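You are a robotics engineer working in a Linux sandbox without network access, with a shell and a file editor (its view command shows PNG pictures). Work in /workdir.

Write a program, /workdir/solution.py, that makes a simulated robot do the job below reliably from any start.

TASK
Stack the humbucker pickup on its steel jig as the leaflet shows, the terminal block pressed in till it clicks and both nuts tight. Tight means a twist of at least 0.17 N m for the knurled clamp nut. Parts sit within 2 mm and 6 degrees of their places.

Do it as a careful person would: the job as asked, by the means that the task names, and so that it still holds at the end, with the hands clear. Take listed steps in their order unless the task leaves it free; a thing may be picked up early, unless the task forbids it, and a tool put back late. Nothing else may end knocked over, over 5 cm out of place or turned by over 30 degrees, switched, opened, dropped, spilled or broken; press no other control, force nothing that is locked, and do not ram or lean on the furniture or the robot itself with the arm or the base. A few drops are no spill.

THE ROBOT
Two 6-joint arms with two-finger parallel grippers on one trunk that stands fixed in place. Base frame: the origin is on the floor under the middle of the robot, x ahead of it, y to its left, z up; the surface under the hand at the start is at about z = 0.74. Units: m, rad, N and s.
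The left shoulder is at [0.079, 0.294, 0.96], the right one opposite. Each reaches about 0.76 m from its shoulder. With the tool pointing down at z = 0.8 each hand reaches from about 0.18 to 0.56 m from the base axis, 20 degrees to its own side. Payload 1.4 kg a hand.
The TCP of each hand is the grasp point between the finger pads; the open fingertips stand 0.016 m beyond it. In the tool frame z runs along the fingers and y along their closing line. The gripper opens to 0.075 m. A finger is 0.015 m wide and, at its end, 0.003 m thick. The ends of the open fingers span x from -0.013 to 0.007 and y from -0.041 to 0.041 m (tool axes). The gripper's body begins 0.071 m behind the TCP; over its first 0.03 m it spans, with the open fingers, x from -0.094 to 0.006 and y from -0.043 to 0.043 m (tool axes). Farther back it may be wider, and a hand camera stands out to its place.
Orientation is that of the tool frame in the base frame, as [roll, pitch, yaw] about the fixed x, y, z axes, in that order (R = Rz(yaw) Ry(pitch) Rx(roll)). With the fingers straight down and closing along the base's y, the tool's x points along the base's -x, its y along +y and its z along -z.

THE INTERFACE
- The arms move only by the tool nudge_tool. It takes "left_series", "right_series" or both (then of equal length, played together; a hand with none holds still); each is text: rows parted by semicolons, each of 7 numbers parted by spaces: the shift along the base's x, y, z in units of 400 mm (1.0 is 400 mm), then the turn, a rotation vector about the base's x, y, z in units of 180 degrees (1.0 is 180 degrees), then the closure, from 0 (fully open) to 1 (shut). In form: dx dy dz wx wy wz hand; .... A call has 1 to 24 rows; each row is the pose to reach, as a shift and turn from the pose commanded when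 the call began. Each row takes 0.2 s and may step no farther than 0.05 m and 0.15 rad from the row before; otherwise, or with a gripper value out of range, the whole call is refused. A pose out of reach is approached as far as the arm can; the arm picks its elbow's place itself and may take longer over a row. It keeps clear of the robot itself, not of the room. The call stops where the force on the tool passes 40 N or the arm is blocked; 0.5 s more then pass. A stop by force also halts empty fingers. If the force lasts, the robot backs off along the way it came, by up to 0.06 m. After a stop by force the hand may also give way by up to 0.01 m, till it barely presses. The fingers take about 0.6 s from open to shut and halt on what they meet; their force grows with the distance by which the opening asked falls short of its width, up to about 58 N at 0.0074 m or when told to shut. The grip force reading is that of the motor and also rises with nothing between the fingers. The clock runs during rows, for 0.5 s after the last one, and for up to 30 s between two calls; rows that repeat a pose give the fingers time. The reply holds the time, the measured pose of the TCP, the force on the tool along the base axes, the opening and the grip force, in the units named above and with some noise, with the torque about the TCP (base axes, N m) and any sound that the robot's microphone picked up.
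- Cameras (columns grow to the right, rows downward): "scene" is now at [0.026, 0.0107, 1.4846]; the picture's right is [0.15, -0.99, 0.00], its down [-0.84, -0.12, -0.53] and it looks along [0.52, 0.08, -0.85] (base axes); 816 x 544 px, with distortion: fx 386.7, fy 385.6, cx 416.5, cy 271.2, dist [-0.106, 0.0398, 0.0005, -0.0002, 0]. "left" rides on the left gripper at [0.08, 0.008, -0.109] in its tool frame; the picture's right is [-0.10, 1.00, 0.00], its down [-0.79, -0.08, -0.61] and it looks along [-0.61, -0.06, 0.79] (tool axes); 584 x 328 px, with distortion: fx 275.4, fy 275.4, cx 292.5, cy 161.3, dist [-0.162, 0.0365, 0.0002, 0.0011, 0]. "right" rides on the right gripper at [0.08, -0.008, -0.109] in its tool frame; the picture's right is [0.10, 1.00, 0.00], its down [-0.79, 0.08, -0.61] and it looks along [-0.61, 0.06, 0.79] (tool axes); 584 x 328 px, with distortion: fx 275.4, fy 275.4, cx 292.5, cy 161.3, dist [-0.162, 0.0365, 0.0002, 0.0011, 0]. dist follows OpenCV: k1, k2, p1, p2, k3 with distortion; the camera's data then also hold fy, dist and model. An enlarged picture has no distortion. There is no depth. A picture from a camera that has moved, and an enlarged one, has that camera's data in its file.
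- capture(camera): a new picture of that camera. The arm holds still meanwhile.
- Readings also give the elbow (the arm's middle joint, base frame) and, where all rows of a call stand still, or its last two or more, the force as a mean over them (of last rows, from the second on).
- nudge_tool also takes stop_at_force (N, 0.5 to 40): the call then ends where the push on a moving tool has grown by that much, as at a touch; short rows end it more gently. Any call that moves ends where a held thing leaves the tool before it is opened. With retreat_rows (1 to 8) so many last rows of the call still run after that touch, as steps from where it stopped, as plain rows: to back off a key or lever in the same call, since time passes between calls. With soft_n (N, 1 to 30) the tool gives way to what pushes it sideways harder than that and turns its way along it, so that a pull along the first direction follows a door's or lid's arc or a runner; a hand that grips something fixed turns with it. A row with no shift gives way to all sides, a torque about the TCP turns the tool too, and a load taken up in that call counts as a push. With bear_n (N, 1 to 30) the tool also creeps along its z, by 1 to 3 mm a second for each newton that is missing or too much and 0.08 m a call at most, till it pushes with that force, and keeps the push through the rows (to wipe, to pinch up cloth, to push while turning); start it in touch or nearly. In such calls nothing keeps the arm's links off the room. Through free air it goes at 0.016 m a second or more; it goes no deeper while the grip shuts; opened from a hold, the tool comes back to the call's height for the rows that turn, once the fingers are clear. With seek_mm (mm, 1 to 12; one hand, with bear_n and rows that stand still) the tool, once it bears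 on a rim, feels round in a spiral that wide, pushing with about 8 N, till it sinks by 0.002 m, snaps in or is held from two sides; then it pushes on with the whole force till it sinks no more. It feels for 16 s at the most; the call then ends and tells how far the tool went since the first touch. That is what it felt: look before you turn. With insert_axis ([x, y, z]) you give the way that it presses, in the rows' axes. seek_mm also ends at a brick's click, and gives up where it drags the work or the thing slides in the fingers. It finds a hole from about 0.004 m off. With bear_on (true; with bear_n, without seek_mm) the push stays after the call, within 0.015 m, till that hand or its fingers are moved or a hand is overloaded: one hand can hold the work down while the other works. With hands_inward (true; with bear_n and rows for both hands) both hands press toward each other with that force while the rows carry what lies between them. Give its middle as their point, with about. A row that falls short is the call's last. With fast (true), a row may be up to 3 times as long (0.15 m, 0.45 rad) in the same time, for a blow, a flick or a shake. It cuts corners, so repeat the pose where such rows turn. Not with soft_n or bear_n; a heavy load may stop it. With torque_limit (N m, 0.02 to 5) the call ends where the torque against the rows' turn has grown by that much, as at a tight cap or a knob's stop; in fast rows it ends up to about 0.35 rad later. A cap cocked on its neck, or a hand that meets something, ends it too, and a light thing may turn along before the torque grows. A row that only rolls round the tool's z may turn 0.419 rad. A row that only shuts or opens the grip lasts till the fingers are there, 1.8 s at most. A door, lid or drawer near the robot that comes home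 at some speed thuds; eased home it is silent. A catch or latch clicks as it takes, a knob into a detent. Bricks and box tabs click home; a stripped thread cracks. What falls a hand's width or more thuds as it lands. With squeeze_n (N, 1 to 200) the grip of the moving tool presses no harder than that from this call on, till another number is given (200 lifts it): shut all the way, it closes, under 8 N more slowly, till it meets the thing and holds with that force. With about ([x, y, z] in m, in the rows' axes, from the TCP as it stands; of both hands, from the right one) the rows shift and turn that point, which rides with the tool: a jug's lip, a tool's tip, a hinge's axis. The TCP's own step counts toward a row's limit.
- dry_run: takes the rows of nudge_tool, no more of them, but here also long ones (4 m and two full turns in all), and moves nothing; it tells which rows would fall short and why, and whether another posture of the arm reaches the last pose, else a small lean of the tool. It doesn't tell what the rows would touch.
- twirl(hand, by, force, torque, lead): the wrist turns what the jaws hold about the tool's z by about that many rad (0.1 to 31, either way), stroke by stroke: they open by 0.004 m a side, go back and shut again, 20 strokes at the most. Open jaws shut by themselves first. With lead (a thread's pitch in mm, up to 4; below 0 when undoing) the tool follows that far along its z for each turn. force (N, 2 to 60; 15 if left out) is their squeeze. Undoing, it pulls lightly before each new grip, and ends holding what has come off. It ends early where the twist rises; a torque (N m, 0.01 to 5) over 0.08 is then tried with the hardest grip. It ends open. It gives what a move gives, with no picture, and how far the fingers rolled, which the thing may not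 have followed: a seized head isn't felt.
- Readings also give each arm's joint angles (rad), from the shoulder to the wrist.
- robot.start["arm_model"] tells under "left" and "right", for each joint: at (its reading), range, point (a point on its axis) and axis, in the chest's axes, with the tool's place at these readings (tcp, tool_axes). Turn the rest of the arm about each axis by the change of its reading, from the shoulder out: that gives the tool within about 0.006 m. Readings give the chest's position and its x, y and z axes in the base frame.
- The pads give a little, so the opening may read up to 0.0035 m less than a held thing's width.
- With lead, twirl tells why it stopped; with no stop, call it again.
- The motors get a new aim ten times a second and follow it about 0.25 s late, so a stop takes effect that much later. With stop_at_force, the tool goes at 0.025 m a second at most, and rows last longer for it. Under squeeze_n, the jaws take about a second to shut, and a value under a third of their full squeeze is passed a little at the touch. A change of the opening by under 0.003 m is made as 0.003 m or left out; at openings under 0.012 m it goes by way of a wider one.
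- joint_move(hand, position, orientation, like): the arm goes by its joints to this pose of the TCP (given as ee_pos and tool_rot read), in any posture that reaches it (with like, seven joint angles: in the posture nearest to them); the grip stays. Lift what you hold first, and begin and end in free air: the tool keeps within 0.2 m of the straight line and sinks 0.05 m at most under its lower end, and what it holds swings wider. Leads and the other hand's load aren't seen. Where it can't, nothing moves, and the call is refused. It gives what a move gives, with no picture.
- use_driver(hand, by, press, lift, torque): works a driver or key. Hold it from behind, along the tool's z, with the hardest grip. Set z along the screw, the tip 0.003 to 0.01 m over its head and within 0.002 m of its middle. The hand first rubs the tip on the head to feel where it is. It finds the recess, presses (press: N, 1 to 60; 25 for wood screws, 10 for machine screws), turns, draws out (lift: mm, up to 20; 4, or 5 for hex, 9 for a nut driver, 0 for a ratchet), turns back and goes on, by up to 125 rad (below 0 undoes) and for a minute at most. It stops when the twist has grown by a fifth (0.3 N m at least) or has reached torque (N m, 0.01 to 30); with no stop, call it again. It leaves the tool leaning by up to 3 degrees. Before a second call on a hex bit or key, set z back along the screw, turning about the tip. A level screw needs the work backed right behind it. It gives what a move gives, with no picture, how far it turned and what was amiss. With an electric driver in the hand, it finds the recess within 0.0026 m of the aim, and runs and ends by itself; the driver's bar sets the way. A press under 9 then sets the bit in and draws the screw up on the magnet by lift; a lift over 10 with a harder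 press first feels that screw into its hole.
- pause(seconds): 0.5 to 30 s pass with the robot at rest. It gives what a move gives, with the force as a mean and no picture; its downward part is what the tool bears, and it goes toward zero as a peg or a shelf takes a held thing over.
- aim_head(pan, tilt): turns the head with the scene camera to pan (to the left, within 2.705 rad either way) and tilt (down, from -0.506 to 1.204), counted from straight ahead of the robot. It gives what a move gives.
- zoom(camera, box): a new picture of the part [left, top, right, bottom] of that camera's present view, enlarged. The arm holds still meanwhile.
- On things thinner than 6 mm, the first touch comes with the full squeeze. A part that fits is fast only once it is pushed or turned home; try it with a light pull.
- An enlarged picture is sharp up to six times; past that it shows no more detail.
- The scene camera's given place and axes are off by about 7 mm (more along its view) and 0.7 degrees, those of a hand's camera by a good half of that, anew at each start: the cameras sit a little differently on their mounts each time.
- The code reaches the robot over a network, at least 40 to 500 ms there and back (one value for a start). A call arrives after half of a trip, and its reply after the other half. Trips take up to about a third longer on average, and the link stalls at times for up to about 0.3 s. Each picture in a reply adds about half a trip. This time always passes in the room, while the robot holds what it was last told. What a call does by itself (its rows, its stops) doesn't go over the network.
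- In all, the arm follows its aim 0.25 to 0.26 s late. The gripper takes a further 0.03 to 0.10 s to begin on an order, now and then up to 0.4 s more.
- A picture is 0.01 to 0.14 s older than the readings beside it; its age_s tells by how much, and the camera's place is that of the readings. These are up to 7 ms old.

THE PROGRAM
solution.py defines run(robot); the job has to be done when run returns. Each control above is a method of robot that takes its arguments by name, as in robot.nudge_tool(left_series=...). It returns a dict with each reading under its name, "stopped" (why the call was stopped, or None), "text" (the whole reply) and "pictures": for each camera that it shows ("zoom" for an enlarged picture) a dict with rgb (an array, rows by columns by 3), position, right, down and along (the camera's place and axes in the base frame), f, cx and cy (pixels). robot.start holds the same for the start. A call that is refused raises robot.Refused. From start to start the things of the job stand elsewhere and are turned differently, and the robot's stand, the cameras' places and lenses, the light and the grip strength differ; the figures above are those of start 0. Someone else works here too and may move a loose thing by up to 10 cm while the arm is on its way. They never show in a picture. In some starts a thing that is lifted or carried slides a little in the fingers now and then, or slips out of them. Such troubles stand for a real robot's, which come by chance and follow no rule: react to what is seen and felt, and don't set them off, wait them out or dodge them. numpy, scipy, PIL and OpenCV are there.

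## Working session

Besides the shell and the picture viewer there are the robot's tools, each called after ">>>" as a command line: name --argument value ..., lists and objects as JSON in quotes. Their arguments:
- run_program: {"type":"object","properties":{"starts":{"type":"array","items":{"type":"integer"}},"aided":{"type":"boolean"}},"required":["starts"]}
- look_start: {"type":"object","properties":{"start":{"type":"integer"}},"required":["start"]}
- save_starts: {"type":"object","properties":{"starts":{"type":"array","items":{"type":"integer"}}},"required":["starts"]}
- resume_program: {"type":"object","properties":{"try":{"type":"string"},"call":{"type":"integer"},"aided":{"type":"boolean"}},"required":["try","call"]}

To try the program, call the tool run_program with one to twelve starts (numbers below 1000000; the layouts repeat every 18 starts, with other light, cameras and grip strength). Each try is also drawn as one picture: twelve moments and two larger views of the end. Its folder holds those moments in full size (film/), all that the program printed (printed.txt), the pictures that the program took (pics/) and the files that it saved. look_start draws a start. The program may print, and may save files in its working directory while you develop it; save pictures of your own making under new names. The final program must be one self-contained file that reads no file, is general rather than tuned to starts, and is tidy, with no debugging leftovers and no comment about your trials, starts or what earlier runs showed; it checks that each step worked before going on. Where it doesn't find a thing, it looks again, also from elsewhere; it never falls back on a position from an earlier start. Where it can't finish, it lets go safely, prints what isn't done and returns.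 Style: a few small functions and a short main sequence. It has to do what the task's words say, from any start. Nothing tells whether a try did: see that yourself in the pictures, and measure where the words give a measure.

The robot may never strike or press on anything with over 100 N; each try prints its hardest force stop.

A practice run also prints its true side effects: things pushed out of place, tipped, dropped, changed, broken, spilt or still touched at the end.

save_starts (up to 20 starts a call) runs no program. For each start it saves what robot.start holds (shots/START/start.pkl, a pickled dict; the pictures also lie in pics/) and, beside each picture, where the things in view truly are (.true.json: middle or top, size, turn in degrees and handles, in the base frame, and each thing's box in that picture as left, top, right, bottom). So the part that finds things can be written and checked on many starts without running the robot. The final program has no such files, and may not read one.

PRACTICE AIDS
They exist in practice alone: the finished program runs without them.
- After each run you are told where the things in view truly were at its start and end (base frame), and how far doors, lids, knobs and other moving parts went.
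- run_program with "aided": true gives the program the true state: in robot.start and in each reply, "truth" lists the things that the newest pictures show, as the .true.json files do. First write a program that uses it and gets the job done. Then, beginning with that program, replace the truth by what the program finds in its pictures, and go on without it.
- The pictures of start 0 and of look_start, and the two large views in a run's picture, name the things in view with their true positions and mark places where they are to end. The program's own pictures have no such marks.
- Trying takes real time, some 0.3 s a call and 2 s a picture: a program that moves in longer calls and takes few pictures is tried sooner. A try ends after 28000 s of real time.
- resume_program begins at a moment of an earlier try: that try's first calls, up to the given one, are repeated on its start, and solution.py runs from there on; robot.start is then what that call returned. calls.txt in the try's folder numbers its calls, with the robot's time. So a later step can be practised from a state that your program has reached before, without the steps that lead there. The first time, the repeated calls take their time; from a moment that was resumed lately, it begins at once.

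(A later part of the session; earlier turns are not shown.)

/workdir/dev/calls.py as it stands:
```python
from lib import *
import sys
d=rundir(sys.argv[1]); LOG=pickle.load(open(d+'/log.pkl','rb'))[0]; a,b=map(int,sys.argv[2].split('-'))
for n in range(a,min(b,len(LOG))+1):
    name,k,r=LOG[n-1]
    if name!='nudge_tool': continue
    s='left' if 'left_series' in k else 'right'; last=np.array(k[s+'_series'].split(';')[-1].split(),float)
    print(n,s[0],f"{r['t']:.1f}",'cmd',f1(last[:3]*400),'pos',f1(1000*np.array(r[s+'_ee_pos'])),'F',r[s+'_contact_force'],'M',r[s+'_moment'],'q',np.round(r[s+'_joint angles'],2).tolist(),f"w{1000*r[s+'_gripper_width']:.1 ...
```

>>> run_program --starts '[138,156,135,128,137,134,136,143,142,127]'

```text
start 138: the program ran to its end; ended at 1986 s after 799 calls; force stops 0; side effects: none; picture: runs/032_start138/film.png
truly, at the start (base frame, m): potting jig middle [0.402, 0.234, 0.774], turned -45.0 degrees; pickup base plate middle [0.426, 0.47, 0.768], turned -90.0 degrees; pickup coil middle [0.607, 0.597, 0.752], turned 173.0 degrees; pole piece middle [0.615, 0.016, 0.762], turned -128.0 degrees; pole piece middle [0.388, -0.029, 0.751], turned 24.0 degrees; pole piece middle [0.502, 0.074, 0.762], turned 57.0 degrees; pole piece middle [0.49, 0.008, 0.762], turned 40.0 degrees; pickup coil middle [0.546, 0.483, 0.759], turned -130.0 degrees; pole piece middle [0.409, -0.076, 0.751], turned -122.0 degrees; pole piece middle [0.483, -0.069, 0.762], turned -71.0 degrees; pole piece middle [0.508, -0.079, 0.751], turned 165.0 degrees; pole piece middle [0.388, 0.009, 0.751], turned 92.0 degrees; pickup cover middle [0.555, 0.04, 0.761], turned -93.0 degrees; clamp sleeve middle [0.612, 0.056, 0.761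], turned -158.0 degrees; knurled clamp nut middle [0.63, 0.253, 0.757], turned 146.0 degrees; knurled clamp nut middle [0.556, 0.266, 0.757], turned 175.0 degrees
truly, at the end (base frame, m): potting jig middle [0.397, 0.235, 0.774], turned -44.0 degrees; pickup base plate middle [0.391, 0.228, 0.771], turned -44.0 degrees; pickup coil middle [0.389, 0.226, 0.773], turned 136.0 degrees; pole piece middle [0.408, 0.206, 0.779], turned 172.0 degrees; pole piece middle [0.367, 0.245, 0.775], turned -82.0 degrees; pole piece middle [0.381, 0.232, 0.776], turned -107.0 degrees; pole piece middle [0.394, 0.219, 0.777], turned 1.0 degrees; pickup coil middle [0.407, 0.244, 0.775], turned 136.0 degrees; pole piece middle [0.399, 0.251, 0.778], turned -110.0 degrees; pole piece middle [0.413, 0.238, 0.779], turned -114.0 degrees; pole piece middle [0.426, 0.225, 0.78], turned 152.0 degrees; pole piece middle [0.386, 0.264, 0.777], turned -7.0 degrees; pickup cover middle [0.398, 0.234, 0.776], turned -45.0 degrees; clamp sleeve middle [0.443, 0.189, 0.783], turned -174.0 degrees; knurled clamp nut middle [0.443, 0.189, 0.799], turned 18.0 degrees; knurled clamp nut middle [0.349, 0.281, 0.791], turned -66.0 degrees
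484 TROUBLE 16: it is not where it was t1201
Done: the pickup is stacked, the terminal block has clicked and both nuts are tight.

start 156: the program ran to its end; ended at 2139 s after 805 calls; force stops 0; side effects: none; picture: runs/032_start156/film.png
truly, at the start (base frame, m): potting jig middle [0.402, 0.234, 0.774], turned -45.0 degrees; pickup base plate middle [0.425, 0.47, 0.768], turned -90.0 degrees; pickup coil middle [0.607, 0.597, 0.752], turned 173.0 degrees; pole piece middle [0.615, 0.016, 0.762], turned -128.0 degrees; pole piece middle [0.388, -0.029, 0.751], turned 24.0 degrees; pole piece middle [0.502, 0.074, 0.762], turned 57.0 degrees; pole piece middle [0.49, 0.008, 0.762], turned 40.0 degrees; pickup coil middle [0.546, 0.483, 0.759], turned -130.0 degrees; pole piece middle [0.409, -0.076, 0.751], turned -122.0 degrees; pole piece middle [0.483, -0.069, 0.762], turned -71.0 degrees; pole piece middle [0.508, -0.079, 0.751], turned 165.0 degrees; pole piece middle [0.388, 0.009, 0.751], turned 92.0 degrees; pickup cover middle [0.555, 0.04, 0.761], turned -93.0 degrees; clamp sleeve middle [0.548, 0.343, 0.761], turned 124.0 degrees; clamp sleeve middle [0.612, 0.056, 0.761], turned -158.0 degrees; knurled clamp nut middle [0.63, 0.253, 0.757], turned 146.0 degrees
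truly, at the end (base frame, m): potting jig middle [0.392, 0.235, 0.774], turned -45.0 degrees; pickup base plate middle [0.386, 0.229, 0.77], turned -45.0 degrees; pickup coil middle [0.382, 0.226, 0.773], turned 135.0 degrees; pole piece middle [0.402, 0.206, 0.778], turned 164.0 degrees; pole piece middle [0.361, 0.246, 0.774], turned -83.0 degrees; pole piece middle [0.375, 0.233, 0.775], turned 123.0 degrees; pole piece middle [0.388, 0.219, 0.777], turned -66.0 degrees; pickup coil middle [0.4, 0.245, 0.775], turned 135.0 degrees; pole piece middle [0.393, 0.251, 0.777], turned -36.0 degrees; pole piece middle [0.407, 0.238, 0.779], turned -109.0 degrees; pole piece middle [0.42, 0.224, 0.78], turned 148.0 degrees; pole piece middle [0.38, 0.264, 0.776], turned -8.0 degrees; pickup cover middle [0.392, 0.234, 0.775], turned -45.0 degrees; clamp sleeve middle [0.344, 0.282, 0.774], turned 36.0 degrees; clamp sleeve middle [0.437, 0.189, 0.783], turned -169.0 degrees; knurled clamp nut middle [0.436, 0.189, 0.799], turned 19.0 degrees
443 TROUBLE 14: it is not where it was t1185
Done: the pickup is stacked, the terminal block has clicked and both nuts are tight.

start 135: the program ran to its end; ended at 1873 s after 794 calls; force stops 0; side effects: none; picture: runs/032_start135/film.png
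truly, at the start (base frame, m): potting jig middle [0.475, 0.05, 0.776], turned -90.0 degrees; pickup base plate middle [0.426, 0.27, 0.768], turned -90.0 degrees; pickup coil middle [0.633, 0.349, 0.759], turned -10.0 degrees; pole piece middle [0.625, -0.188, 0.762], turned -143.0 degrees; pole piece middle [0.401, 0.028, 0.762], turned 12.0 degrees; pole piece middle [0.435, -0.282, 0.745], turned -178.0 degrees; pole piece middle [0.383, -0.136, 0.745], turned 89.0 degrees; pickup coil middle [0.513, 0.3, 0.759], turned -95.0 degrees; pole piece middle [0.491, 0.164, 0.762], turned -73.0 degrees; pole piece middle [0.498, -0.201, 0.762], turned 97.0 degrees; pole piece middle [0.533, -0.257, 0.762], turned 103.0 degrees; pole piece middle [0.409, -0.061, 0.762], turned -120.0 degrees; pickup cover middle [0.555, -0.16, 0.761], turned -93.0 degrees; clamp sleeve middle [0.593, 0.263, 0.761], turned -9.0 degrees; clamp sleeve middle [0.616, 0.211, 0.761], turned 122.0 degrees; knurled clamp nut middle [0.533, 0.189, 0.757], turned 29.0 degrees
truly, at the end (base frame, m): potting jig middle [0.475, 0.05, 0.776], turned -90.0 degrees; pickup base plate middle [0.465, 0.05, 0.773], turned -90.0 degrees; pickup coil middle [0.461, 0.05, 0.776], turned -90.0 degrees; pole piece middle [0.461, 0.06, 0.779], turned -89.0 degrees; pole piece middle [0.461, 0.079, 0.779], turned 13.0 degrees; pole piece middle [0.462, 0.04, 0.779], turned 39.0 degrees; pole piece middle [0.462, 0.021, 0.779], turned -170.0 degrees; pickup coil middle [0.487, 0.05, 0.776], turned 89.0 degrees; pole piece middle [0.487, 0.078, 0.779], turned -66.0 degrees; pole piece middle [0.487, 0.04, 0.779], turned 115.0 degrees; pole piece middle [0.487, 0.021, 0.779], turned 115.0 degrees; pole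 piece middle [0.487, 0.06, 0.779], turned -123.0 degrees; pickup cover middle [0.474, 0.049, 0.778], turned -90.0 degrees; clamp sleeve middle [0.475, -0.015, 0.781], turned 55.0 degrees; knurled clamp nut middle [0.475, 0.116, 0.797], turned -57.0 degrees; knurled clamp nut middle [0.475, -0.016, 0.797], turned -111.0 degrees
Done: the pickup is stacked, the terminal block has clicked and both nuts are tight.

start 128: the program ran to its end; ended at 1890 s after 803 calls; force stops 0; side effects: none; picture: runs/032_start128/film.png
truly, at the start (base frame, m): potting jig middle [0.435, 0.023, 0.775], turned 179.0 degrees; pickup base plate middle [0.426, 0.27, 0.768], turned -90.0 degrees; pickup coil middle [0.618, 0.302, 0.759], turned 112.0 degrees; pole piece middle [0.424, 0.145, 0.762], turned 72.0 degrees; pole piece middle [0.465, 0.108, 0.762], turned -110.0 degrees; pole piece middle [0.473, -0.252, 0.762], turned 134.0 degrees; pole piece middle [0.51, -0.258, 0.762], turned 114.0 degrees; pickup coil middle [0.513, 0.327, 0.759], turned -57.0 degrees; pole piece middle [0.387, -0.12, 0.751], turned 81.0 degrees; pole piece middle [0.628, -0.187, 0.762], turned -100.0 degrees; pole piece middle [0.494, -0.11, 0.762], turned 64.0 degrees; pole piece middle [0.405, -0.276, 0.751], turned 77.0 degrees; pickup cover middle [0.555, -0.16, 0.761], turned -93.0 degrees; clamp sleeve middle [0.607, 0.048, 0.761], turned -125.0 degrees; clamp sleeve middle [0.633, -0.149, 0.761], turned 128.0 degrees; knurled clamp nut middle [0.632, 0.125, 0.757], turned 102.0 degrees
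truly, at the end (base frame, m): potting jig middle [0.433, 0.024, 0.775], turned 178.0 degrees; pickup base plate middle [0.432, 0.014, 0.772], turned -2.0 degrees; pickup coil middle [0.432, 0.01, 0.775], turned 177.0 degrees; pole piece middle [0.404, 0.012, 0.778], turned -95.0 degrees; pole piece middle [0.423, 0.011, 0.778], turned -146.0 degrees; pole piece middle [0.442, 0.01, 0.778], turned 165.0 degrees; pole piece middle [0.461, 0.009, 0.779], turned 139.0 degrees; pickup coil middle [0.433, 0.036, 0.775], turned -3.0 degrees; pole piece middle [0.443, 0.036, 0.778], turned 113.0 degrees; pole piece middle [0.462, 0.035, 0.779], turned -67.0 degrees; pole piece middle [0.424, 0.037, 0.778], turned 62.0 degrees; pole piece middle [0.405, 0.038, 0.778], turned -41.0 degrees; pickup cover middle [0.434, 0.024, 0.776], turned 177.0 degrees; clamp sleeve middle [0.498, 0.021, 0.781], turned -124.0 degrees; knurled clamp nut middle [0.367, 0.026, 0.794], turned -104.0 degrees; knurled clamp nut middle [0.499, 0.021, 0.797], turned 0.0 degrees
431 TROUBLE 16: it is not where it was t1028
Done: the pickup is stacked, the terminal block has clicked and both nuts are tight.

start 137: the program ran to its end; ended at 1340 s after 569 calls; force stops 1, the hardest at 60 N; side effects: none; picture: runs/032_start137/film.png
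truly, at the start (base frame, m): potting jig middle [0.475, 0.15, 0.776], turned -90.0 degrees; pickup base plate middle [0.425, 0.37, 0.768], turned -90.0 degrees; pickup coil middle [0.575, 0.424, 0.759], turned -96.0 degrees; pole piece middle [0.498, -0.117, 0.762], turned 87.0 degrees; pole piece middle [0.502, 0.29, 0.762], turned -37.0 degrees; pole piece middle [0.41, -0.175, 0.751], turned 80.0 degrees; pole piece middle [0.543, -0.157, 0.762], turned 27.0 degrees; pole piece middle [0.4, 0.119, 0.762], turned -41.0 degrees; pole piece middle [0.383, 0.088, 0.745], turned -93.0 degrees; pole piece middle [0.403, 0.051, 0.762], turned 63.0 degrees; pole piece middle [0.449, -0.157, 0.762], turned -71.0 degrees; pickup cover middle [0.555, -0.06, 0.761], turned -93.0 degrees; clamp sleeve middle [0.617, 0.16, 0.761], turned -135.0 degrees; clamp sleeve middle [0.64, 0.052, 0.761], turned -76.0 degrees; knurled clamp nut middle [0.557, 0.108, 0.757], turned 139.0 degrees; knurled clamp nut middle [0.617, -0.003, 0.757], turned 2.0 degrees
truly, at the end (base frame, m): potting jig middle [0.476, 0.15, 0.776], turned -90.0 degrees; pickup base plate middle [0.467, 0.149, 0.773], turned -90.0 degrees; pickup coil middle [0.463, 0.149, 0.776], turned 91.0 degrees; pole piece middle [0.464, 0.158, 0.779], turned 92.0 degrees; pole piece middle [0.5, 0.275, 0.756], turned -11.0 degrees; pole piece middle [0.463, 0.178, 0.779], turned 81.0 degrees; pole piece middle [0.331, 0.158, 0.751], turned 16.0 degrees; pickup coil middle [0.489, 0.15, 0.776], turned 90.0 degrees; pole piece middle [0.401, 0.119, 0.762], turned -41.0 degrees; pole piece middle [0.383, 0.087, 0.745], turned -93.0 degrees; pole piece middle [0.404, 0.051, 0.762], turned 63.0 degrees; pole piece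 middle [0.45, -0.157, 0.762], turned -71.0 degrees; pickup cover middle [0.556, -0.06, 0.761], turned -93.0 degrees; clamp sleeve middle [0.618, 0.16, 0.761], turned -135.0 degrees; clamp sleeve middle [0.641, 0.052, 0.761], turned -76.0 degrees; knurled clamp nut middle [0.558, 0.108, 0.757], turned 139.0 degrees
155 TROUBLE 4: it can't be put there in this grip t389
257 TROUBLE 6: it is not to be seen in its place t617
340 TROUBLE 6: it doesn't go in t797
437 TROUBLE 6: it doesn't go in t1018
544 TROUBLE 6: it doesn't go in t1243
550 TROUBLE 6: stopped in row 1 (left hand): the force on the tool passed its limit at 60 N (the readings are from after the stop); the commanded pose is now the measured one t1264
552 TROUBLE 6: something is in the hand's way t1271
555 TROUBLE 6: something is in the hand's way t1284
559 TROUBLE 6: something is in the hand's way t1300
562 TROUBLE 6: something is in the hand's way t1310
Not done, as something is in the hand's way: brass pole, brass pole, brass pole, steel pole, steel pole, steel pole, steel pole, cover, sleeve, sleeve, nut, nut.
565 TROUBLE 6: something is in the hand's way t1322
567 TROUBLE 6: something is in the hand's way t1331
569 TROUBLE 6: something is in the hand's way t1340
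The hands are not clear, as something is in the hand's way.

start 134: the program ran to its end; ended at 1850 s after 781 calls; force stops 0; side effects: none; picture: runs/032_start134/film.png
truly, at the start (base frame, m): potting jig middle [0.412, 0.072, 0.774], turned 167.0 degrees; pickup base plate middle [0.426, 0.27, 0.768], turned -90.0 degrees; pickup coil middle [0.608, 0.3, 0.759], turned -165.0 degrees; pole piece middle [0.487, 0.162, 0.762], turned 165.0 degrees; pole piece middle [0.381, -0.199, 0.745], turned -91.0 degrees; pole piece middle [0.42, -0.1, 0.762], turned 49.0 degrees; pole piece middle [0.502, -0.113, 0.762], turned 92.0 degrees; pickup coil middle [0.596, 0.38, 0.756], turned 165.0 degrees; pole piece middle [0.497, -0.018, 0.762], turned 32.0 degrees; pole piece middle [0.411, -0.073, 0.762], turned -94.0 degrees; pole piece middle [0.568, -0.269, 0.762], turned 179.0 degrees; pole piece middle [0.631, -0.178, 0.762], turned 69.0 degrees; pickup cover middle [0.555, -0.16, 0.761], turned -93.0 degrees; clamp sleeve middle [0.585, -0.036, 0.761], turned -136.0 degrees; clamp sleeve middle [0.55, 0.18, 0.761], turned -22.0 degrees; knurled clamp nut middle [0.569, 0.051, 0.757], turned 31.0 degrees
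truly, at the end (base frame, m): potting jig middle [0.411, 0.073, 0.774], turned 166.0 degrees; pickup base plate middle [0.408, 0.063, 0.771], turned -14.0 degrees; pickup coil middle [0.407, 0.06, 0.774], turned 167.0 degrees; pole piece middle [0.38, 0.066, 0.777], turned -168.0 degrees; pole piece middle [0.417, 0.058, 0.778], turned -117.0 degrees; pole piece middle [0.435, 0.053, 0.779], turned -3.0 degrees; pole piece middle [0.398, 0.062, 0.778], turned 94.0 degrees; pickup coil middle [0.413, 0.084, 0.774], turned 166.0 degrees; pole piece middle [0.423, 0.083, 0.778], turned -42.0 degrees; pole piece middle [0.386, 0.092, 0.777], turned -63.0 degrees; pole piece middle [0.404, 0.087, 0.778], turned -155.0 degrees; pole piece middle [0.441, 0.078, 0.779], turned 77.0 degrees; pickup cover middle [0.411, 0.072, 0.776], turned 166.0 degrees; clamp sleeve middle [0.474, 0.057, 0.781], turned -64.0 degrees; clamp sleeve middle [0.347, 0.088, 0.778], turned -74.0 degrees; knurled clamp nut middle [0.346, 0.088, 0.794], turned -90.0 degrees
Done: the pickup is stacked, the terminal block has clicked and both nuts are tight.

start 136: the program ran to its end; ended at 2196 s after 934 calls; force stops 0; side effects: none; picture: runs/032_start136/film.png
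truly, at the start (base frame, m): potting jig middle [0.417, 0.048, 0.776], turned 116.0 degrees; pickup base plate middle [0.426, 0.27, 0.768], turned -90.0 degrees; pickup coil middle [0.611, 0.335, 0.759], turned 41.0 degrees; pole piece middle [0.462, -0.257, 0.762], turned 38.0 degrees; pole piece middle [0.387, -0.12, 0.751], turned -126.0 degrees; pole piece middle [0.63, -0.188, 0.762], turned -9.0 degrees; pole piece middle [0.488, -0.125, 0.762], turned -178.0 degrees; pickup coil middle [0.511, 0.34, 0.759], turned -70.0 degrees; pole piece middle [0.396, -0.153, 0.762], turned 42.0 degrees; pole piece middle [0.61, -0.242, 0.762], turned -175.0 degrees; pole piece middle [0.489, -0.295, 0.745], turned -2.0 degrees; pole piece middle [0.491, -0.081, 0.762], turned -166.0 degrees; pickup cover middle [0.555, -0.16, 0.761], turned -93.0 degrees; clamp sleeve middle [0.547, 0.116, 0.761], turned 119.0 degrees; clamp sleeve middle [0.616, 0.139, 0.761], turned 8.0 degrees; knurled clamp nut middle [0.613, 0.094, 0.757], turned -99.0 degrees
truly, at the end (base frame, m): potting jig middle [0.415, 0.048, 0.776], turned 116.0 degrees; pickup base plate middle [0.406, 0.044, 0.773], turned -64.0 degrees; pickup coil middle [0.402, 0.042, 0.776], turned -63.0 degrees; pole piece middle [0.389, 0.067, 0.779], turned -138.0 degrees; pole piece middle [0.398, 0.05, 0.779], turned 167.0 degrees; pole piece middle [0.407, 0.033, 0.779], turned 48.0 degrees; pole piece middle [0.415, 0.016, 0.779], turned -11.0 degrees; pickup coil middle [0.426, 0.053, 0.776], turned 116.0 degrees; pole piece middle [0.438, 0.028, 0.779], turned -116.0 degrees; pole piece middle [0.421, 0.062, 0.779], turned -141.0 degrees; pole piece middle [0.429, 0.045, 0.779], turned 178.0 degrees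; pole piece middle [0.412, 0.079, 0.779], turned -136.0 degrees; pickup cover middle [0.415, 0.047, 0.778], turned -64.0 degrees; clamp sleeve middle [0.385, 0.108, 0.781], turned 79.0 degrees; clamp sleeve middle [0.444, -0.011, 0.781], turned -25.0 degrees; knurled clamp nut middle [0.385, 0.107, 0.797], turned 89.0 degrees
507 TROUBLE 16: it is not where it was t1222
Done: the pickup is stacked, the terminal block has clicked and both nuts are tight.

start 143: the program ran to its end; ended at 1823 s after 783 calls; force stops 0; side effects: none; picture: runs/032_start143/film.png
truly, at the start (base frame, m): potting jig middle [0.436, 0.063, 0.776], turned -34.0 degrees; pickup base plate middle [0.426, 0.27, 0.768], turned -90.0 degrees; pickup coil middle [0.572, 0.311, 0.759], turned 85.0 degrees; pole piece middle [0.495, -0.208, 0.762], turned -170.0 degrees; pole piece middle [0.386, -0.08, 0.751], turned 39.0 degrees; pole piece middle [0.631, -0.202, 0.762], turned -128.0 degrees; pole piece middle [0.453, -0.053, 0.762], turned -140.0 degrees; pickup coil middle [0.525, 0.29, 0.759], turned -93.0 degrees; pole piece middle [0.48, -0.054, 0.762], turned 47.0 degrees; pole piece middle [0.488, -0.141, 0.762], turned -172.0 degrees; pole piece middle [0.562, -0.268, 0.762], turned -113.0 degrees; pole piece middle [0.413, -0.068, 0.762], turned 97.0 degrees; pickup cover middle [0.555, -0.16, 0.761], turned -93.0 degrees; clamp sleeve middle [0.632, 0.138, 0.761], turned -31.0 degrees; clamp sleeve middle [0.602, -0.038, 0.761], turned -43.0 degrees; knurled clamp nut middle [0.575, 0.116, 0.757], turned -56.0 degrees
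truly, at the end (base frame, m): potting jig middle [0.435, 0.063, 0.776], turned -34.0 degrees; pickup base plate middle [0.429, 0.055, 0.773], turned -34.0 degrees; pickup coil middle [0.427, 0.052, 0.776], turned -34.0 degrees; pole piece middle [0.435, 0.047, 0.779], turned -149.0 degrees; pole piece middle [0.404, 0.068, 0.779], turned -98.0 degrees; pole piece middle [0.451, 0.036, 0.779], turned -67.0 degrees; pole piece middle [0.42, 0.058, 0.779], turned -177.0 degrees; pickup coil middle [0.442, 0.073, 0.776], turned 146.0 degrees; pole piece middle [0.435, 0.079, 0.779], turned 93.0 degrees; pole piece middle [0.465, 0.057, 0.779], turned 175.0 degrees; pole piece middle [0.45, 0.068, 0.779], turned -92.0 degrees; pole piece middle [0.419, 0.09, 0.779], turned 70.0 degrees; pickup cover middle [0.436, 0.063, 0.778], turned 145.0 degrees; clamp sleeve middle [0.38, 0.101, 0.781], turned -91.0 degrees; clamp sleeve middle [0.49, 0.027, 0.781], turned -91.0 degrees; knurled clamp nut middle [0.381, 0.1, 0.797], turned 131.0 degrees
362 TROUBLE 13: it is not where it was t818
Done: the pickup is stacked, the terminal block has clicked and both nuts are tight.

start 142: the program ran to its end; ended at 1932 s after 766 calls; force stops 0; side effects: none; picture: runs/032_start142/film.png
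truly, at the start (base frame, m): potting jig middle [0.475, 0.25, 0.776], turned -90.0 degrees; pickup base plate middle [0.426, 0.47, 0.768], turned -90.0 degrees; pole piece middle [0.402, 0.28, 0.762], turned 103.0 degrees; pole piece middle [0.39, 0.331, 0.751], turned 56.0 degrees; pole piece middle [0.425, 0.141, 0.762], turned 20.0 degrees; pole piece middle [0.388, 0.103, 0.751], turned 158.0 degrees; pickup coil middle [0.525, 0.49, 0.759], turned -93.0 degrees; pole piece middle [0.491, 0.103, 0.762], turned -17.0 degrees; pole piece middle [0.388, -0.028, 0.751], turned -148.0 degrees; pole piece middle [0.499, 0.002, 0.762], turned -14.0 degrees; pole piece middle [0.504, 0.046, 0.762], turned -173.0 degrees; pickup cover middle [0.555, 0.04, 0.761], turned -93.0 degrees; clamp sleeve middle [0.634, 0.228, 0.761], turned 82.0 degrees; clamp sleeve middle [0.628, 0.082, 0.761], turned 63.0 degrees; knurled clamp nut middle [0.625, 0.281, 0.757], turned 74.0 degrees; knurled clamp nut middle [0.578, 0.409, 0.757], turned -27.0 degrees
truly, at the end (base frame, m): potting jig middle [0.474, 0.25, 0.776], turned -90.0 degrees; pickup base plate middle [0.464, 0.251, 0.773], turned -90.0 degrees; pole piece middle [0.461, 0.279, 0.779], turned 104.0 degrees; pole piece middle [0.461, 0.26, 0.779], turned -156.0 degrees; pole piece middle [0.461, 0.241, 0.779], turned 31.0 degrees; pole piece middle [0.46, 0.222, 0.779], turned 48.0 degrees; pickup coil middle [0.487, 0.251, 0.776], turned 90.0 degrees; pole piece middle [0.486, 0.222, 0.779], turned 154.0 degrees; pole piece middle [0.487, 0.241, 0.779], turned 154.0 degrees; pole piece middle [0.487, 0.26, 0.779], turned 26.0 degrees; pole piece middle [0.486, 0.279, 0.779], turned -154.0 degrees; pickup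 cover middle [0.474, 0.249, 0.778], turned -90.0 degrees; clamp sleeve middle [0.474, 0.316, 0.781], turned -167.0 degrees; clamp sleeve middle [0.474, 0.185, 0.781], turned -35.0 degrees; knurled clamp nut middle [0.474, 0.184, 0.797], turned -12.0 degrees; knurled clamp nut middle [0.474, 0.316, 0.797], turned -123.0 degrees
409 TROUBLE 14: it is not where it was t1018
Done: the pickup is stacked, the terminal block has clicked and both nuts are tight.

start 127: the program ran to its end; ended at 1942 s after 809 calls; force stops 0; side effects: none; picture: runs/032_start127/film.png
truly, at the start (base frame, m): potting jig middle [0.475, 0.05, 0.776], turned -90.0 degrees; pickup base plate middle [0.426, 0.27, 0.768], turned -90.0 degrees; pickup coil middle [0.631, 0.297, 0.759], turned 84.0 degrees; pole piece middle [0.39, -0.2, 0.751], turned 17.0 degrees; pole piece middle [0.398, 0.069, 0.762], turned -31.0 degrees; pole piece middle [0.509, -0.277, 0.751], turned -56.0 degrees; pole piece middle [0.497, -0.121, 0.762], turned 13.0 degrees; pickup coil middle [0.553, 0.27, 0.759], turned 68.0 degrees; pole piece middle [0.491, -0.062, 0.762], turned 120.0 degrees; pole piece middle [0.412, -0.066, 0.762], turned -54.0 degrees; pole piece middle [0.383, -0.241, 0.745], turned 91.0 degrees; pole piece middle [0.502, -0.151, 0.762], turned 5.0 degrees; pickup cover middle [0.555, -0.16, 0.761], turned -93.0 degrees; clamp sleeve middle [0.553, -0.056, 0.761], turned -129.0 degrees; clamp sleeve middle [0.604, 0.091, 0.761], turned 1.0 degrees; knurled clamp nut middle [0.624, 0.003, 0.757], turned 52.0 degrees
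truly, at the end (base frame, m): potting jig middle [0.475, 0.05, 0.776], turned -90.0 degrees; pickup base plate middle [0.465, 0.05, 0.773], turned -90.0 degrees; pickup coil middle [0.461, 0.05, 0.776], turned -91.0 degrees; pole piece middle [0.462, 0.021, 0.779], turned -12.0 degrees; pole piece middle [0.462, 0.078, 0.779], turned -21.0 degrees; pole piece middle [0.462, 0.04, 0.779], turned -102.0 degrees; pole piece middle [0.462, 0.059, 0.779], turned 64.0 degrees; pickup coil middle [0.487, 0.049, 0.776], turned -90.0 degrees; pole piece middle [0.487, 0.078, 0.779], turned -38.0 degrees; pole piece middle [0.487, 0.02, 0.779], turned 177.0 degrees; pole piece middle [0.487, 0.04, 0.779], turned 37.0 degrees; pickup cover middle [0.474, 0.049, 0.778], turned -90.0 degrees; clamp sleeve middle [0.475, 0.117, 0.781], turned -78.0 degrees; clamp sleeve middle [0.475, -0.016, 0.781], turned -59.0 degrees; knurled clamp nut middle [0.475, -0.016, 0.797], turned 37.0 degrees; knurled clamp nut middle [0.475, 0.116, 0.797], turned 160.0 degrees
62 TROUBLE 2: it is not where it was t174
Done: the pickup is stacked, the terminal block has clicked and both nuts are tight.
```

```bash
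cd /workdir/dev; cp ../solution.py old11/solution_032.py; awk '$1>=200 && $1<=300' ../runs/032_start137/said.txt | cut -c1-170 | head -90
```

```text
201  touched -2.3
203  pick 0.00 0.85 tint 0.95 0.89 part [0.1 -0.0 0.5][-1.9 -1.7 -0.0] err [-2.3 -16.8 7.0][-4.7 -3.6 0.4] miss [2.6 -7.6 -5.0][-0.5 0.6 -0.3]
205  pick 0.00 0.85 tint 0.95 0.9 part [0.0 -0.1 -0.0][-0.0 0.0 -0.0] err [-2.4 -17.3 7.9][-4.7 -3.6 0.4] miss [0.2 -1.4 1.0][-1.1 -0.7 -0.0]
206  closed 8.0 of 9.4 force 51.1 moved [1.1 -0.7 0.9][-1.0 -0.6 0.1]
210  wide 0.79 0.82 stack [-0.3 0.0 0.0][-0.0 -0.0 -0.2] err [5.0 -3.4 12.0][-1.1 -5.7 0.5] miss [-2.1 1.1 35.8][-0.6 -0.5 -0.0]
210   hold 0.80 [-0.1 -0.2 0.1][-0.7 -0.6 0.0] tries (0.0, 0, 1)
212   close 0.59 hold 0.94 [0.2 0.1 -0.0][-0.1 0.1 0.0] err [5.7 -2.6 11.5][-1.1 -5.7 0.5]
212  hover miss [0.8 0.8 4.2][-0.3 0.1 -0.1]
214  stir 3 miss [-1.7 2.2 -6.8][0.6 0.5 0.1]
215  lower to 5.2 miss [-0.9 3.5 5.1][0.0 -0.2 0.1]
220  placed 0.91 tint 0.99 off [0.1 -0.1 -0.5][-0.5 -0.9 0.0]
220 checkpoint 6
220 6 pole brass at [505.7 -119.2 762.5] right cost 7 tilt 35 skew 0 rest False
227  pick 0.81 0.96 tint 0.95 0.92 part [-0.0 -0.0 0.0][0.0 0.0 0.0] err [6.3 -3.4 -2.0][-1.2 0.7 -2.3] miss [-0.7 2.5 20.2][-0.6 1.1 -0.8]
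229  pick 0.00 0.89 tint 0.98 0.98 part [-0.1 -0.1 0.0][-0.0 -0.0 0.0] err [5.2 -2.6 -2.6][-1.2 0.7 -2.3] miss [-1.5 0.4 -1.1][0.0 -0.1 -0.0]
230  closed 8.0 of 9.4 force 50.6 moved [-1.8 1.1 -1.5][0.0 -0.1 0.1]
234  wide 0.81 0.84 stack [-0.0 -0.2 0.0][-0.0 -0.0 0.1] err [6.7 -4.0 -4.4][-1.6 -0.1 -2.2] miss [-3.1 -0.2 25.5][-1.0 0.2 -0.5]
234   hold 0.93 [0.1 -0.2 -0.2][0.1 -0.3 0.0] tries (0.0, 0, 1)
236   close 0.53 hold 0.90 [-0.2 0.2 0.0][-0.0 -0.0 0.0] err [8.1 -5.1 -4.6][-1.6 -0.1 -2.2]
236  hover miss [-1.7 -1.6 0.8][-0.4 0.2 0.0]
238   close 0.58 hold 0.95 [-0.0 0.0 0.1][0.1 0.2 -0.0] err [7.8 -4.4 -3.8][-1.6 -0.1 -2.2]
238  hover miss [1.0 1.3 10.1][0.2 0.0 -0.1]
240   close 0.56 hold 0.98 [-0.0 0.0 -0.0][-0.0 0.1 -0.0] err [6.3 -3.8 -4.6][-1.6 -0.1 -2.2]
240  hover miss [-0.5 -0.3 5.7][0.1 -0.0 -0.2]
243   close 0.70 hold 0.92 [0.0 -0.1 0.1][-0.3 0.1 0.0] err [7.4 -3.5 -2.9][-1.6 -0.1 -2.2]
243  stir 3 miss [-1.0 -1.2 -0.6][-0.8 0.6 0.2]
244  stir 4 miss [-0.0 -1.6 -7.2][-0.9 0.7 0.1]
249  placed 0.33 tint 0.89 off [-0.0 0.0 1.3][0.1 0.4 -0.0]
253  placed 0.28 tint 0.90 off [-0.0 0.0 -0.4][0.2 0.2 -0.0]
257  placed 0.26 tint 0.81 off [0.1 -0.0 12.7][0.3 0.2 -0.0]
257 TROUBLE 6: it is not to be seen in its place
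257 checkpoint 6
267 stack 0.66
267 survey co0.94 nu0.91 nu0.85 sl0.72 sl0.70 pob0.75 pos0.62 pos0.50 pos0.50 pos0.29 pos0.24 pob0.23
267 6 pole brass at [550.4 -159.4 762.5] right cost 8 tilt 35 skew 0 rest False
271  pick 0.90 0.94 tint 0.92 0.88 part [-0.0 0.0 0.0][0.0 0.0 -0.0] err [5.5 -2.2 -1.0][-0.9 0.2 -2.2] miss [1.5 1.6 24.5][0.1 -0.3 -0.0]
273  pick 0.00 0.93 tint 0.99 0.99 part [-0.0 -0.0 0.0][0.0 -0.0 -0.0] err [5.2 -1.9 -1.6][-0.9 0.2 -2.2] miss [-0.4 0.3 0.5][0.0 -0.2 -0.1]
274  closed 8.0 of 9.4 force 50.9 moved [-0.5 0.6 0.2][-0.1 -0.2 -0.1]
278  wide 0.77 0.74 stack [0.2 0.1 -0.0][0.0 0.0 -0.2] err [6.9 -4.5 -3.6][-1.7 -0.1 -2.3] miss [-0.1 -1.2 28.8][-0.3 0.3 -0.1]
278   hold 0.96 [0.1 -0.2 -0.3][-0.3 0.1 0.0] tries (0.0, 0, 1)
280   close 0.42 hold 0.98 [-0.2 0.3 0.3][0.0 0.0 -0.0] err [7.0 -5.3 -4.5][-1.7 -0.1 -2.3]
280  hover miss [-0.5 1.4 9.8][0.1 -0.4 0.3]
283   close 0.40 hold 0.93 [-0.0 0.0 0.0][0.1 0.2 -0.0] err [6.6 -3.6 -2.5][-1.7 -0.1 -2.3]
283  stir 3 miss [1.0 3.9 7.0][0.7 -0.2 -0.1]
285   close 0.42 hold 0.95 [-0.0 0.0 0.0][0.0 0.0 0.0] err [6.3 -3.4 -2.5][-1.7 -0.1 -2.3]
285  stir 4 miss [1.7 2.4 7.2][1.7 -0.8 0.2]
287   close 0.38 hold 0.95 [0.0 0.0 0.1][0.1 0.2 0.0] err [5.9 -2.5 -1.5][-1.7 -0.1 -2.3]
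287  stir 5.5 miss [3.0 0.4 7.2][1.6 -0.8 -0.3]
289   close 0.41 hold 0.93 [-0.0 -0.0 -0.0][0.1 0.3 -0.0] err [6.7 -4.4 -3.4][-1.7 -0.1 -2.3]
289  hover miss [3.2 -0.2 7.2][0.7 -0.2 -0.0]
291   close 0.45 hold 0.91 [-0.0 0.0 0.0][0.0 0.1 -0.0] err [7.7 -5.4 -3.8][-1.7 -0.1 -2.3]
291  hover miss [2.3 0.8 7.4][0.5 -0.6 0.0]
293   close 0.46 hold 0.82 [-0.0 -0.0 -0.0][-0.0 0.1 -0.0] err [7.5 -5.0 -3.4][-1.7 -0.1 -2.3]
293  hover miss [0.7 -0.3 7.1][-0.1 0.1 0.1]
296   close 0.39 hold 0.84 [0.0 0.0 0.1][0.0 -0.0 -0.0] err [7.9 -4.8 -2.7][-1.7 -0.1 -2.3]
296  stir 3 miss [1.8 1.7 6.7][0.2 -0.4 -0.1]
298   close 0.48 hold 0.84 [-0.0 0.0 -0.0][0.0 -0.0 -0.0] err [7.0 -4.0 -2.5][-1.7 -0.1 -2.3]
298  stir 4 miss [1.8 1.8 7.1][0.9 -0.9 -0.2]
300   close 0.38 hold 0.84 [0.0 -0.0 -0.0][-0.1 -0.1 -0.0] err [6.9 -3.6 -2.0][-1.7 -0.1 -2.3]
300  stir 5.5 miss [0.9 2.9 7.1][1.4 -1.6 -0.0]
```

```bash
cd /workdir/dev; awk '$1>=530' ../runs/032_start137/said.txt | cut -c1-200 | head -40; python calls.py 032_start137 544-560 | cut -c1-220
```

```text
531   close 0.59 hold 0.87 [0.0 0.0 0.0][0.0 0.1 -0.0] err [9.0 -8.0 4.4][-1.3 -6.1 0.7]
531  stir 3 miss [3.4 -1.8 8.9][-0.3 -0.7 -0.0]
533   close 0.52 hold 0.86 [-0.0 0.0 0.0][0.0 -0.1 0.0] err [9.2 -7.9 4.5][-1.3 -6.1 0.7]
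533  stir 4 miss [3.5 -1.4 8.6][-0.7 -1.5 0.1]
535   close 0.47 hold 0.89 [0.0 0.0 0.0][-0.0 -0.0 0.0] err [9.0 -7.8 4.5][-1.3 -6.1 0.7]
535  stir 5.5 miss [3.7 -0.9 8.1][-1.1 -2.4 -0.1]
537   close 0.54 hold 0.87 [0.0 -0.0 0.0][-0.0 0.0 -0.0] err [8.9 -7.4 4.8][-1.3 -6.1 0.7]
537  hover miss [3.6 -1.3 8.2][-0.5 -0.7 -0.1]
540   close 0.57 hold 0.89 [0.0 0.0 0.0][0.1 0.0 0.0] err [9.1 -7.5 4.7][-1.3 -6.1 0.7]
540  stir 3 miss [4.0 -1.5 8.1][-0.3 -0.8 0.1]
542   close 0.51 hold 0.91 [-0.0 0.0 -0.0][0.0 -0.0 0.0] err [9.1 -7.6 4.6][-1.3 -6.1 0.7]
542  stir 4 miss [4.2 -1.1 7.7][-0.5 -1.8 -0.0]
544   close 0.42 hold 0.85 [0.0 0.0 0.0][0.0 -0.1 0.0] err [9.3 -8.1 4.3][-1.3 -6.1 0.7]
544  stir 5.5 miss [4.4 -0.0 6.5][-0.9 -2.9 0.6]
544 TROUBLE 6: it doesn't go in
544 checkpoint 6
549  rest err [5.6 -12.1 0.5][-2.9 -5.2 0.6] miss [-12.2 7.4 1.7][-0.2 2.6 0.6]
550   ! stopped in row 1 (left hand): the force on the tool passed its limit at 60 N (the readings are from after the stop); the commanded pose is now the measured one 
550 TROUBLE 6: stopped in row 1 (left hand): the force on the tool passed its limit at 60 N (the readings are from after the stop); the commanded pose is now the measured one
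550 checkpoint 6
552 TROUBLE 6: something is in the hand's way
552 checkpoint 6
555 TROUBLE 6: something is in the hand's way
555 checkpoint 6
559 TROUBLE 6: something is in the hand's way
559 checkpoint 6
562 TROUBLE 6: something is in the hand's way
562 checkpoint 6
565 TROUBLE 6: something is in the hand's way
565 checkpoint 6
567 TROUBLE 6: something is in the hand's way
567 checkpoint 6
569 TROUBLE 6: something is in the hand's way
545 l 1249.2 cmd [-86.1 -12.7 85.3] pos [352.1 166.4 853.5] F [1.7, -0.4, -0.5] M [-0.01, 0.02, 0.01] q [0.39, 0.54, 0.0, 1.68, 1.03, 1.58, 0.32] w8.0 
546 l 1253.7 cmd [-17.3 5.4 -0.1] pos [335.6 170.5 854.2] F [0.6, -0.8, -0.7] M [0.04, 0.01, 0.05] q [0.5, 0.41, 0.0, 1.85, 1.0, 1.46, -1.07] w8.0 
547 l 1257.7 cmd [-0.0 -0.0 -98.2] pos [335.5 169.3 767.6] F [0.5, 0.2, 8.1] M [-0.03, -0.04, 0.0] q [0.51, 0.59, 0.0, 1.96, 0.7, 1.46, -1.06] w8.0 
548 l 1261.3 cmd [2.1 -1.3 -14.9] pos [336.8 169.5 768.1] F [-1.3, -0.6, 16.9] M [-0.13, -0.06, -0.04] q [0.51, 0.6, 0.0, 1.95, 0.7, 1.47, -1.06] w8.0 
549 l 1263.1 cmd [2.7 -2.6 -4.1] pos [337.1 169.3 768.0] F [-2.9, 0.2, 19.3] M [-0.15, -0.11, -0.01] q [0.52, 0.6, 0.0, 1.96, 0.7, 1.48, -1.05] w8.0 
550 l 1264.0 cmd [0.0 0.0 0.0] pos [336.5 169.4 759.4] F [0.1, 0.7, -0.2] M [0.02, 0.02, 0.0] q [0.52, 0.63, 0.0, 1.96, 0.68, 1.48, -1.06] w23.1 stopped in row 1 (left hand): the force on the tool passed its limit at 60 
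551 l 1267.0 cmd [-5.9 -1.7 87.8] pos [332.3 164.7 845.0] F [2.9, -0.6, 0.3] M [0.0, 0.1, -0.04] q [0.52, 0.43, 0.0, 1.86, 0.93, 1.51, -0.72] w23.1 
552 l 1271.0 cmd [0.0 -0.0 -94.3] pos [333.8 164.5 757.6] F [-0.1, -1.2, 4.8] M [0.03, -0.09, 0.02] q [0.52, 0.63, 0.0, 1.96, 0.62, 1.51, -0.71] w22.7 
553 l 1276.7 cmd [-29.6 -6.1 94.3] pos [303.6 158.6 843.9] F [0.8, -1.3, -0.4] M [-0.01, 0.03, -0.05] q [0.43, 0.39, 0.0, 1.94, 0.94, 1.6, 0.83] w23.1 
554 l 1279.7 cmd [26.8 0.9 -0.1] pos [328.7 159.4 843.1] F [1.3, -0.4, -0.3] M [-0.04, -0.02, -0.04] q [0.38, 0.37, 0.0, 1.95, 0.97, 1.65, 1.58] w23.1 
555 l 1283.8 cmd [-0.0 0.0 -95.5] pos [330.9 158.4 755.7] F [-0.2, 0.7, 4.4] M [-0.09, -0.1, 0.04] q [0.38, 0.58, 0.0, 2.05, 0.65, 1.64, 1.58] w22.7 
556 l 1289.5 cmd [-46.2 5.5 95.6] pos [283.1 167.8 845.4] F [-1.9, 1.3, 0.9] M [0.03, 0.0, 0.04] q [0.5, 0.4, 0.0, 1.94, 0.96, 1.6, 0.32] w23.1 
557 l 1295.0 cmd [51.7 -52.4 -0.1] pos [336.4 114.0 845.3] F [-0.5, -0.2, -0.6] M [0.02, 0.01, 0.0] q [0.68, 0.44, 0.0, 1.83, 1.02, 1.48, -1.76] w23.1 
558 l 1296.0 cmd [0.2 -1.2 -0.0] pos [336.2 114.1 844.7] F [0.1, 0.6, 0.3] M [0.01, -0.04, 0.0] q [0.68, 0.44, 0.0, 1.83, 1.02, 1.48, -1.78] w23.1 
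559 l 1300.0 cmd [0.0 -0.0 -97.1] pos [337.6 112.0 755.7] F [-1.0, 0.6, 4.1] M [-0.03, -0.06, 0.01] q [0.68, 0.64, 0.0, 1.93, 0.71, 1.48, -1.78] w23.1 
560 l 1305.6 cmd [-3.7 52.5 97.3] pos [331.0 163.9 845.3] F [-0.6, 0.0, -0.1] M [-0.01, 0.0, 0.01] q [0.5, 0.45, 0.0, 1.84, 0.92, 1.53, -0.41] w23.1 
```

```bash
cd /workdir/dev; export OMP_NUM_THREADS=1 OPENBLAS_NUM_THREADS=1; python show.py 032_start137 220 243 249 253 257 278; awk '$1>=335 && $1<=365' ../runs/032_start137/said.txt | cut -c1-170 | grep -v close | head -20; grep -E "^[0-9]+ [0-9]+ (pole|coil)|survey|examine" ../runs/032_start137/said.txt | cut -c1-150
```

```text
6
336  stir 3 miss [2.2 3.2 5.9][0.6 -0.2 0.1]
338  stir 4 miss [2.2 2.0 6.1][1.1 -0.7 0.0]
340  stir 5.5 miss [0.4 1.3 6.0][1.1 -1.4 -0.1]
340 TROUBLE 6: it doesn't go in
340 checkpoint 6
345  rest err [5.3 -4.5 -2.8][-1.9 0.2 -1.1] miss [-5.1 -3.7 -1.3][-0.9 1.4 -0.1]
357 stack 0.68
357 survey co0.95 nu0.91 nu0.85 sl0.72 sl0.69 pob0.72 pos0.59 pos0.53 pos0.53 pos0.29 pos0.26 pob0.25
13 survey pl0.64 co0.94 coc0.52 cob0.47 bl0.72 nu0.91 nu0.86 sl0.75 sl0.72 pob0.80 pob0.77 pob0.76 pob0.67 pos0.64 pos0.51 pos0.50 pos0.32
113 3 coil cream at [585.9 421.3 759.0] left cost 12 tilt 40 skew 0 rest False
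148 4 coil black at [659.3 452.2 757.8] left cost 25 tilt 45 skew -20 rest [353.7 148.6 740.0]
172 survey co0.94 cob0.53 nu0.91 nu0.86 sl0.72 sl0.69 pob0.74 pob0.73 pob0.67 pos0.62 pos0.53 pos0.47 pob0.28 pos0.28
172 4 coil black at [350.4 -14.3 748.0] left cost 4 tilt -0 skew 0 rest False
195 5 pole brass at [417.3 -176.5 751.6] left cost 7 tilt 34 skew 0 rest False
220 6 pole brass at [505.7 -119.2 762.5] right cost 7 tilt 35 skew 0 rest False
267 survey co0.94 nu0.91 nu0.85 sl0.72 sl0.70 pob0.75 pos0.62 pos0.50 pos0.50 pos0.29 pos0.24 pob0.23
267 6 pole brass at [550.4 -159.4 762.5] right cost 8 tilt 35 skew 0 rest False
357 survey co0.95 nu0.91 nu0.85 sl0.72 sl0.69 pob0.72 pos0.59 pos0.53 pos0.53 pos0.29 pos0.26 pob0.25
366  examine pole 0.72 [351.9 -22.5 751.5] up [-0.0 -0.0 1.0]: 0.91 [351.7 -22.2 752.3] up [-0.0 -0.0 1.0]
366 6 pole brass at [351.7 -22.2 752.3] left cost 3 tilt 0 skew 0 rest False
453 survey co0.95 nu0.91 nu0.85 sl0.71 sl0.71 pob0.64 pos0.62 pos0.51 pos0.50 pos0.28 pob0.26 pos0.24
461  examine pole 0.64 [352.1 148.3 751.5] up [-0.0 -0.0 1.0]: 0.96 [352.6 148.8 752.3] up [-0.0 -0.0 1.0]
461 6 pole brass at [352.6 148.8 752.3] left cost 3 tilt 5 skew 0 rest False
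```

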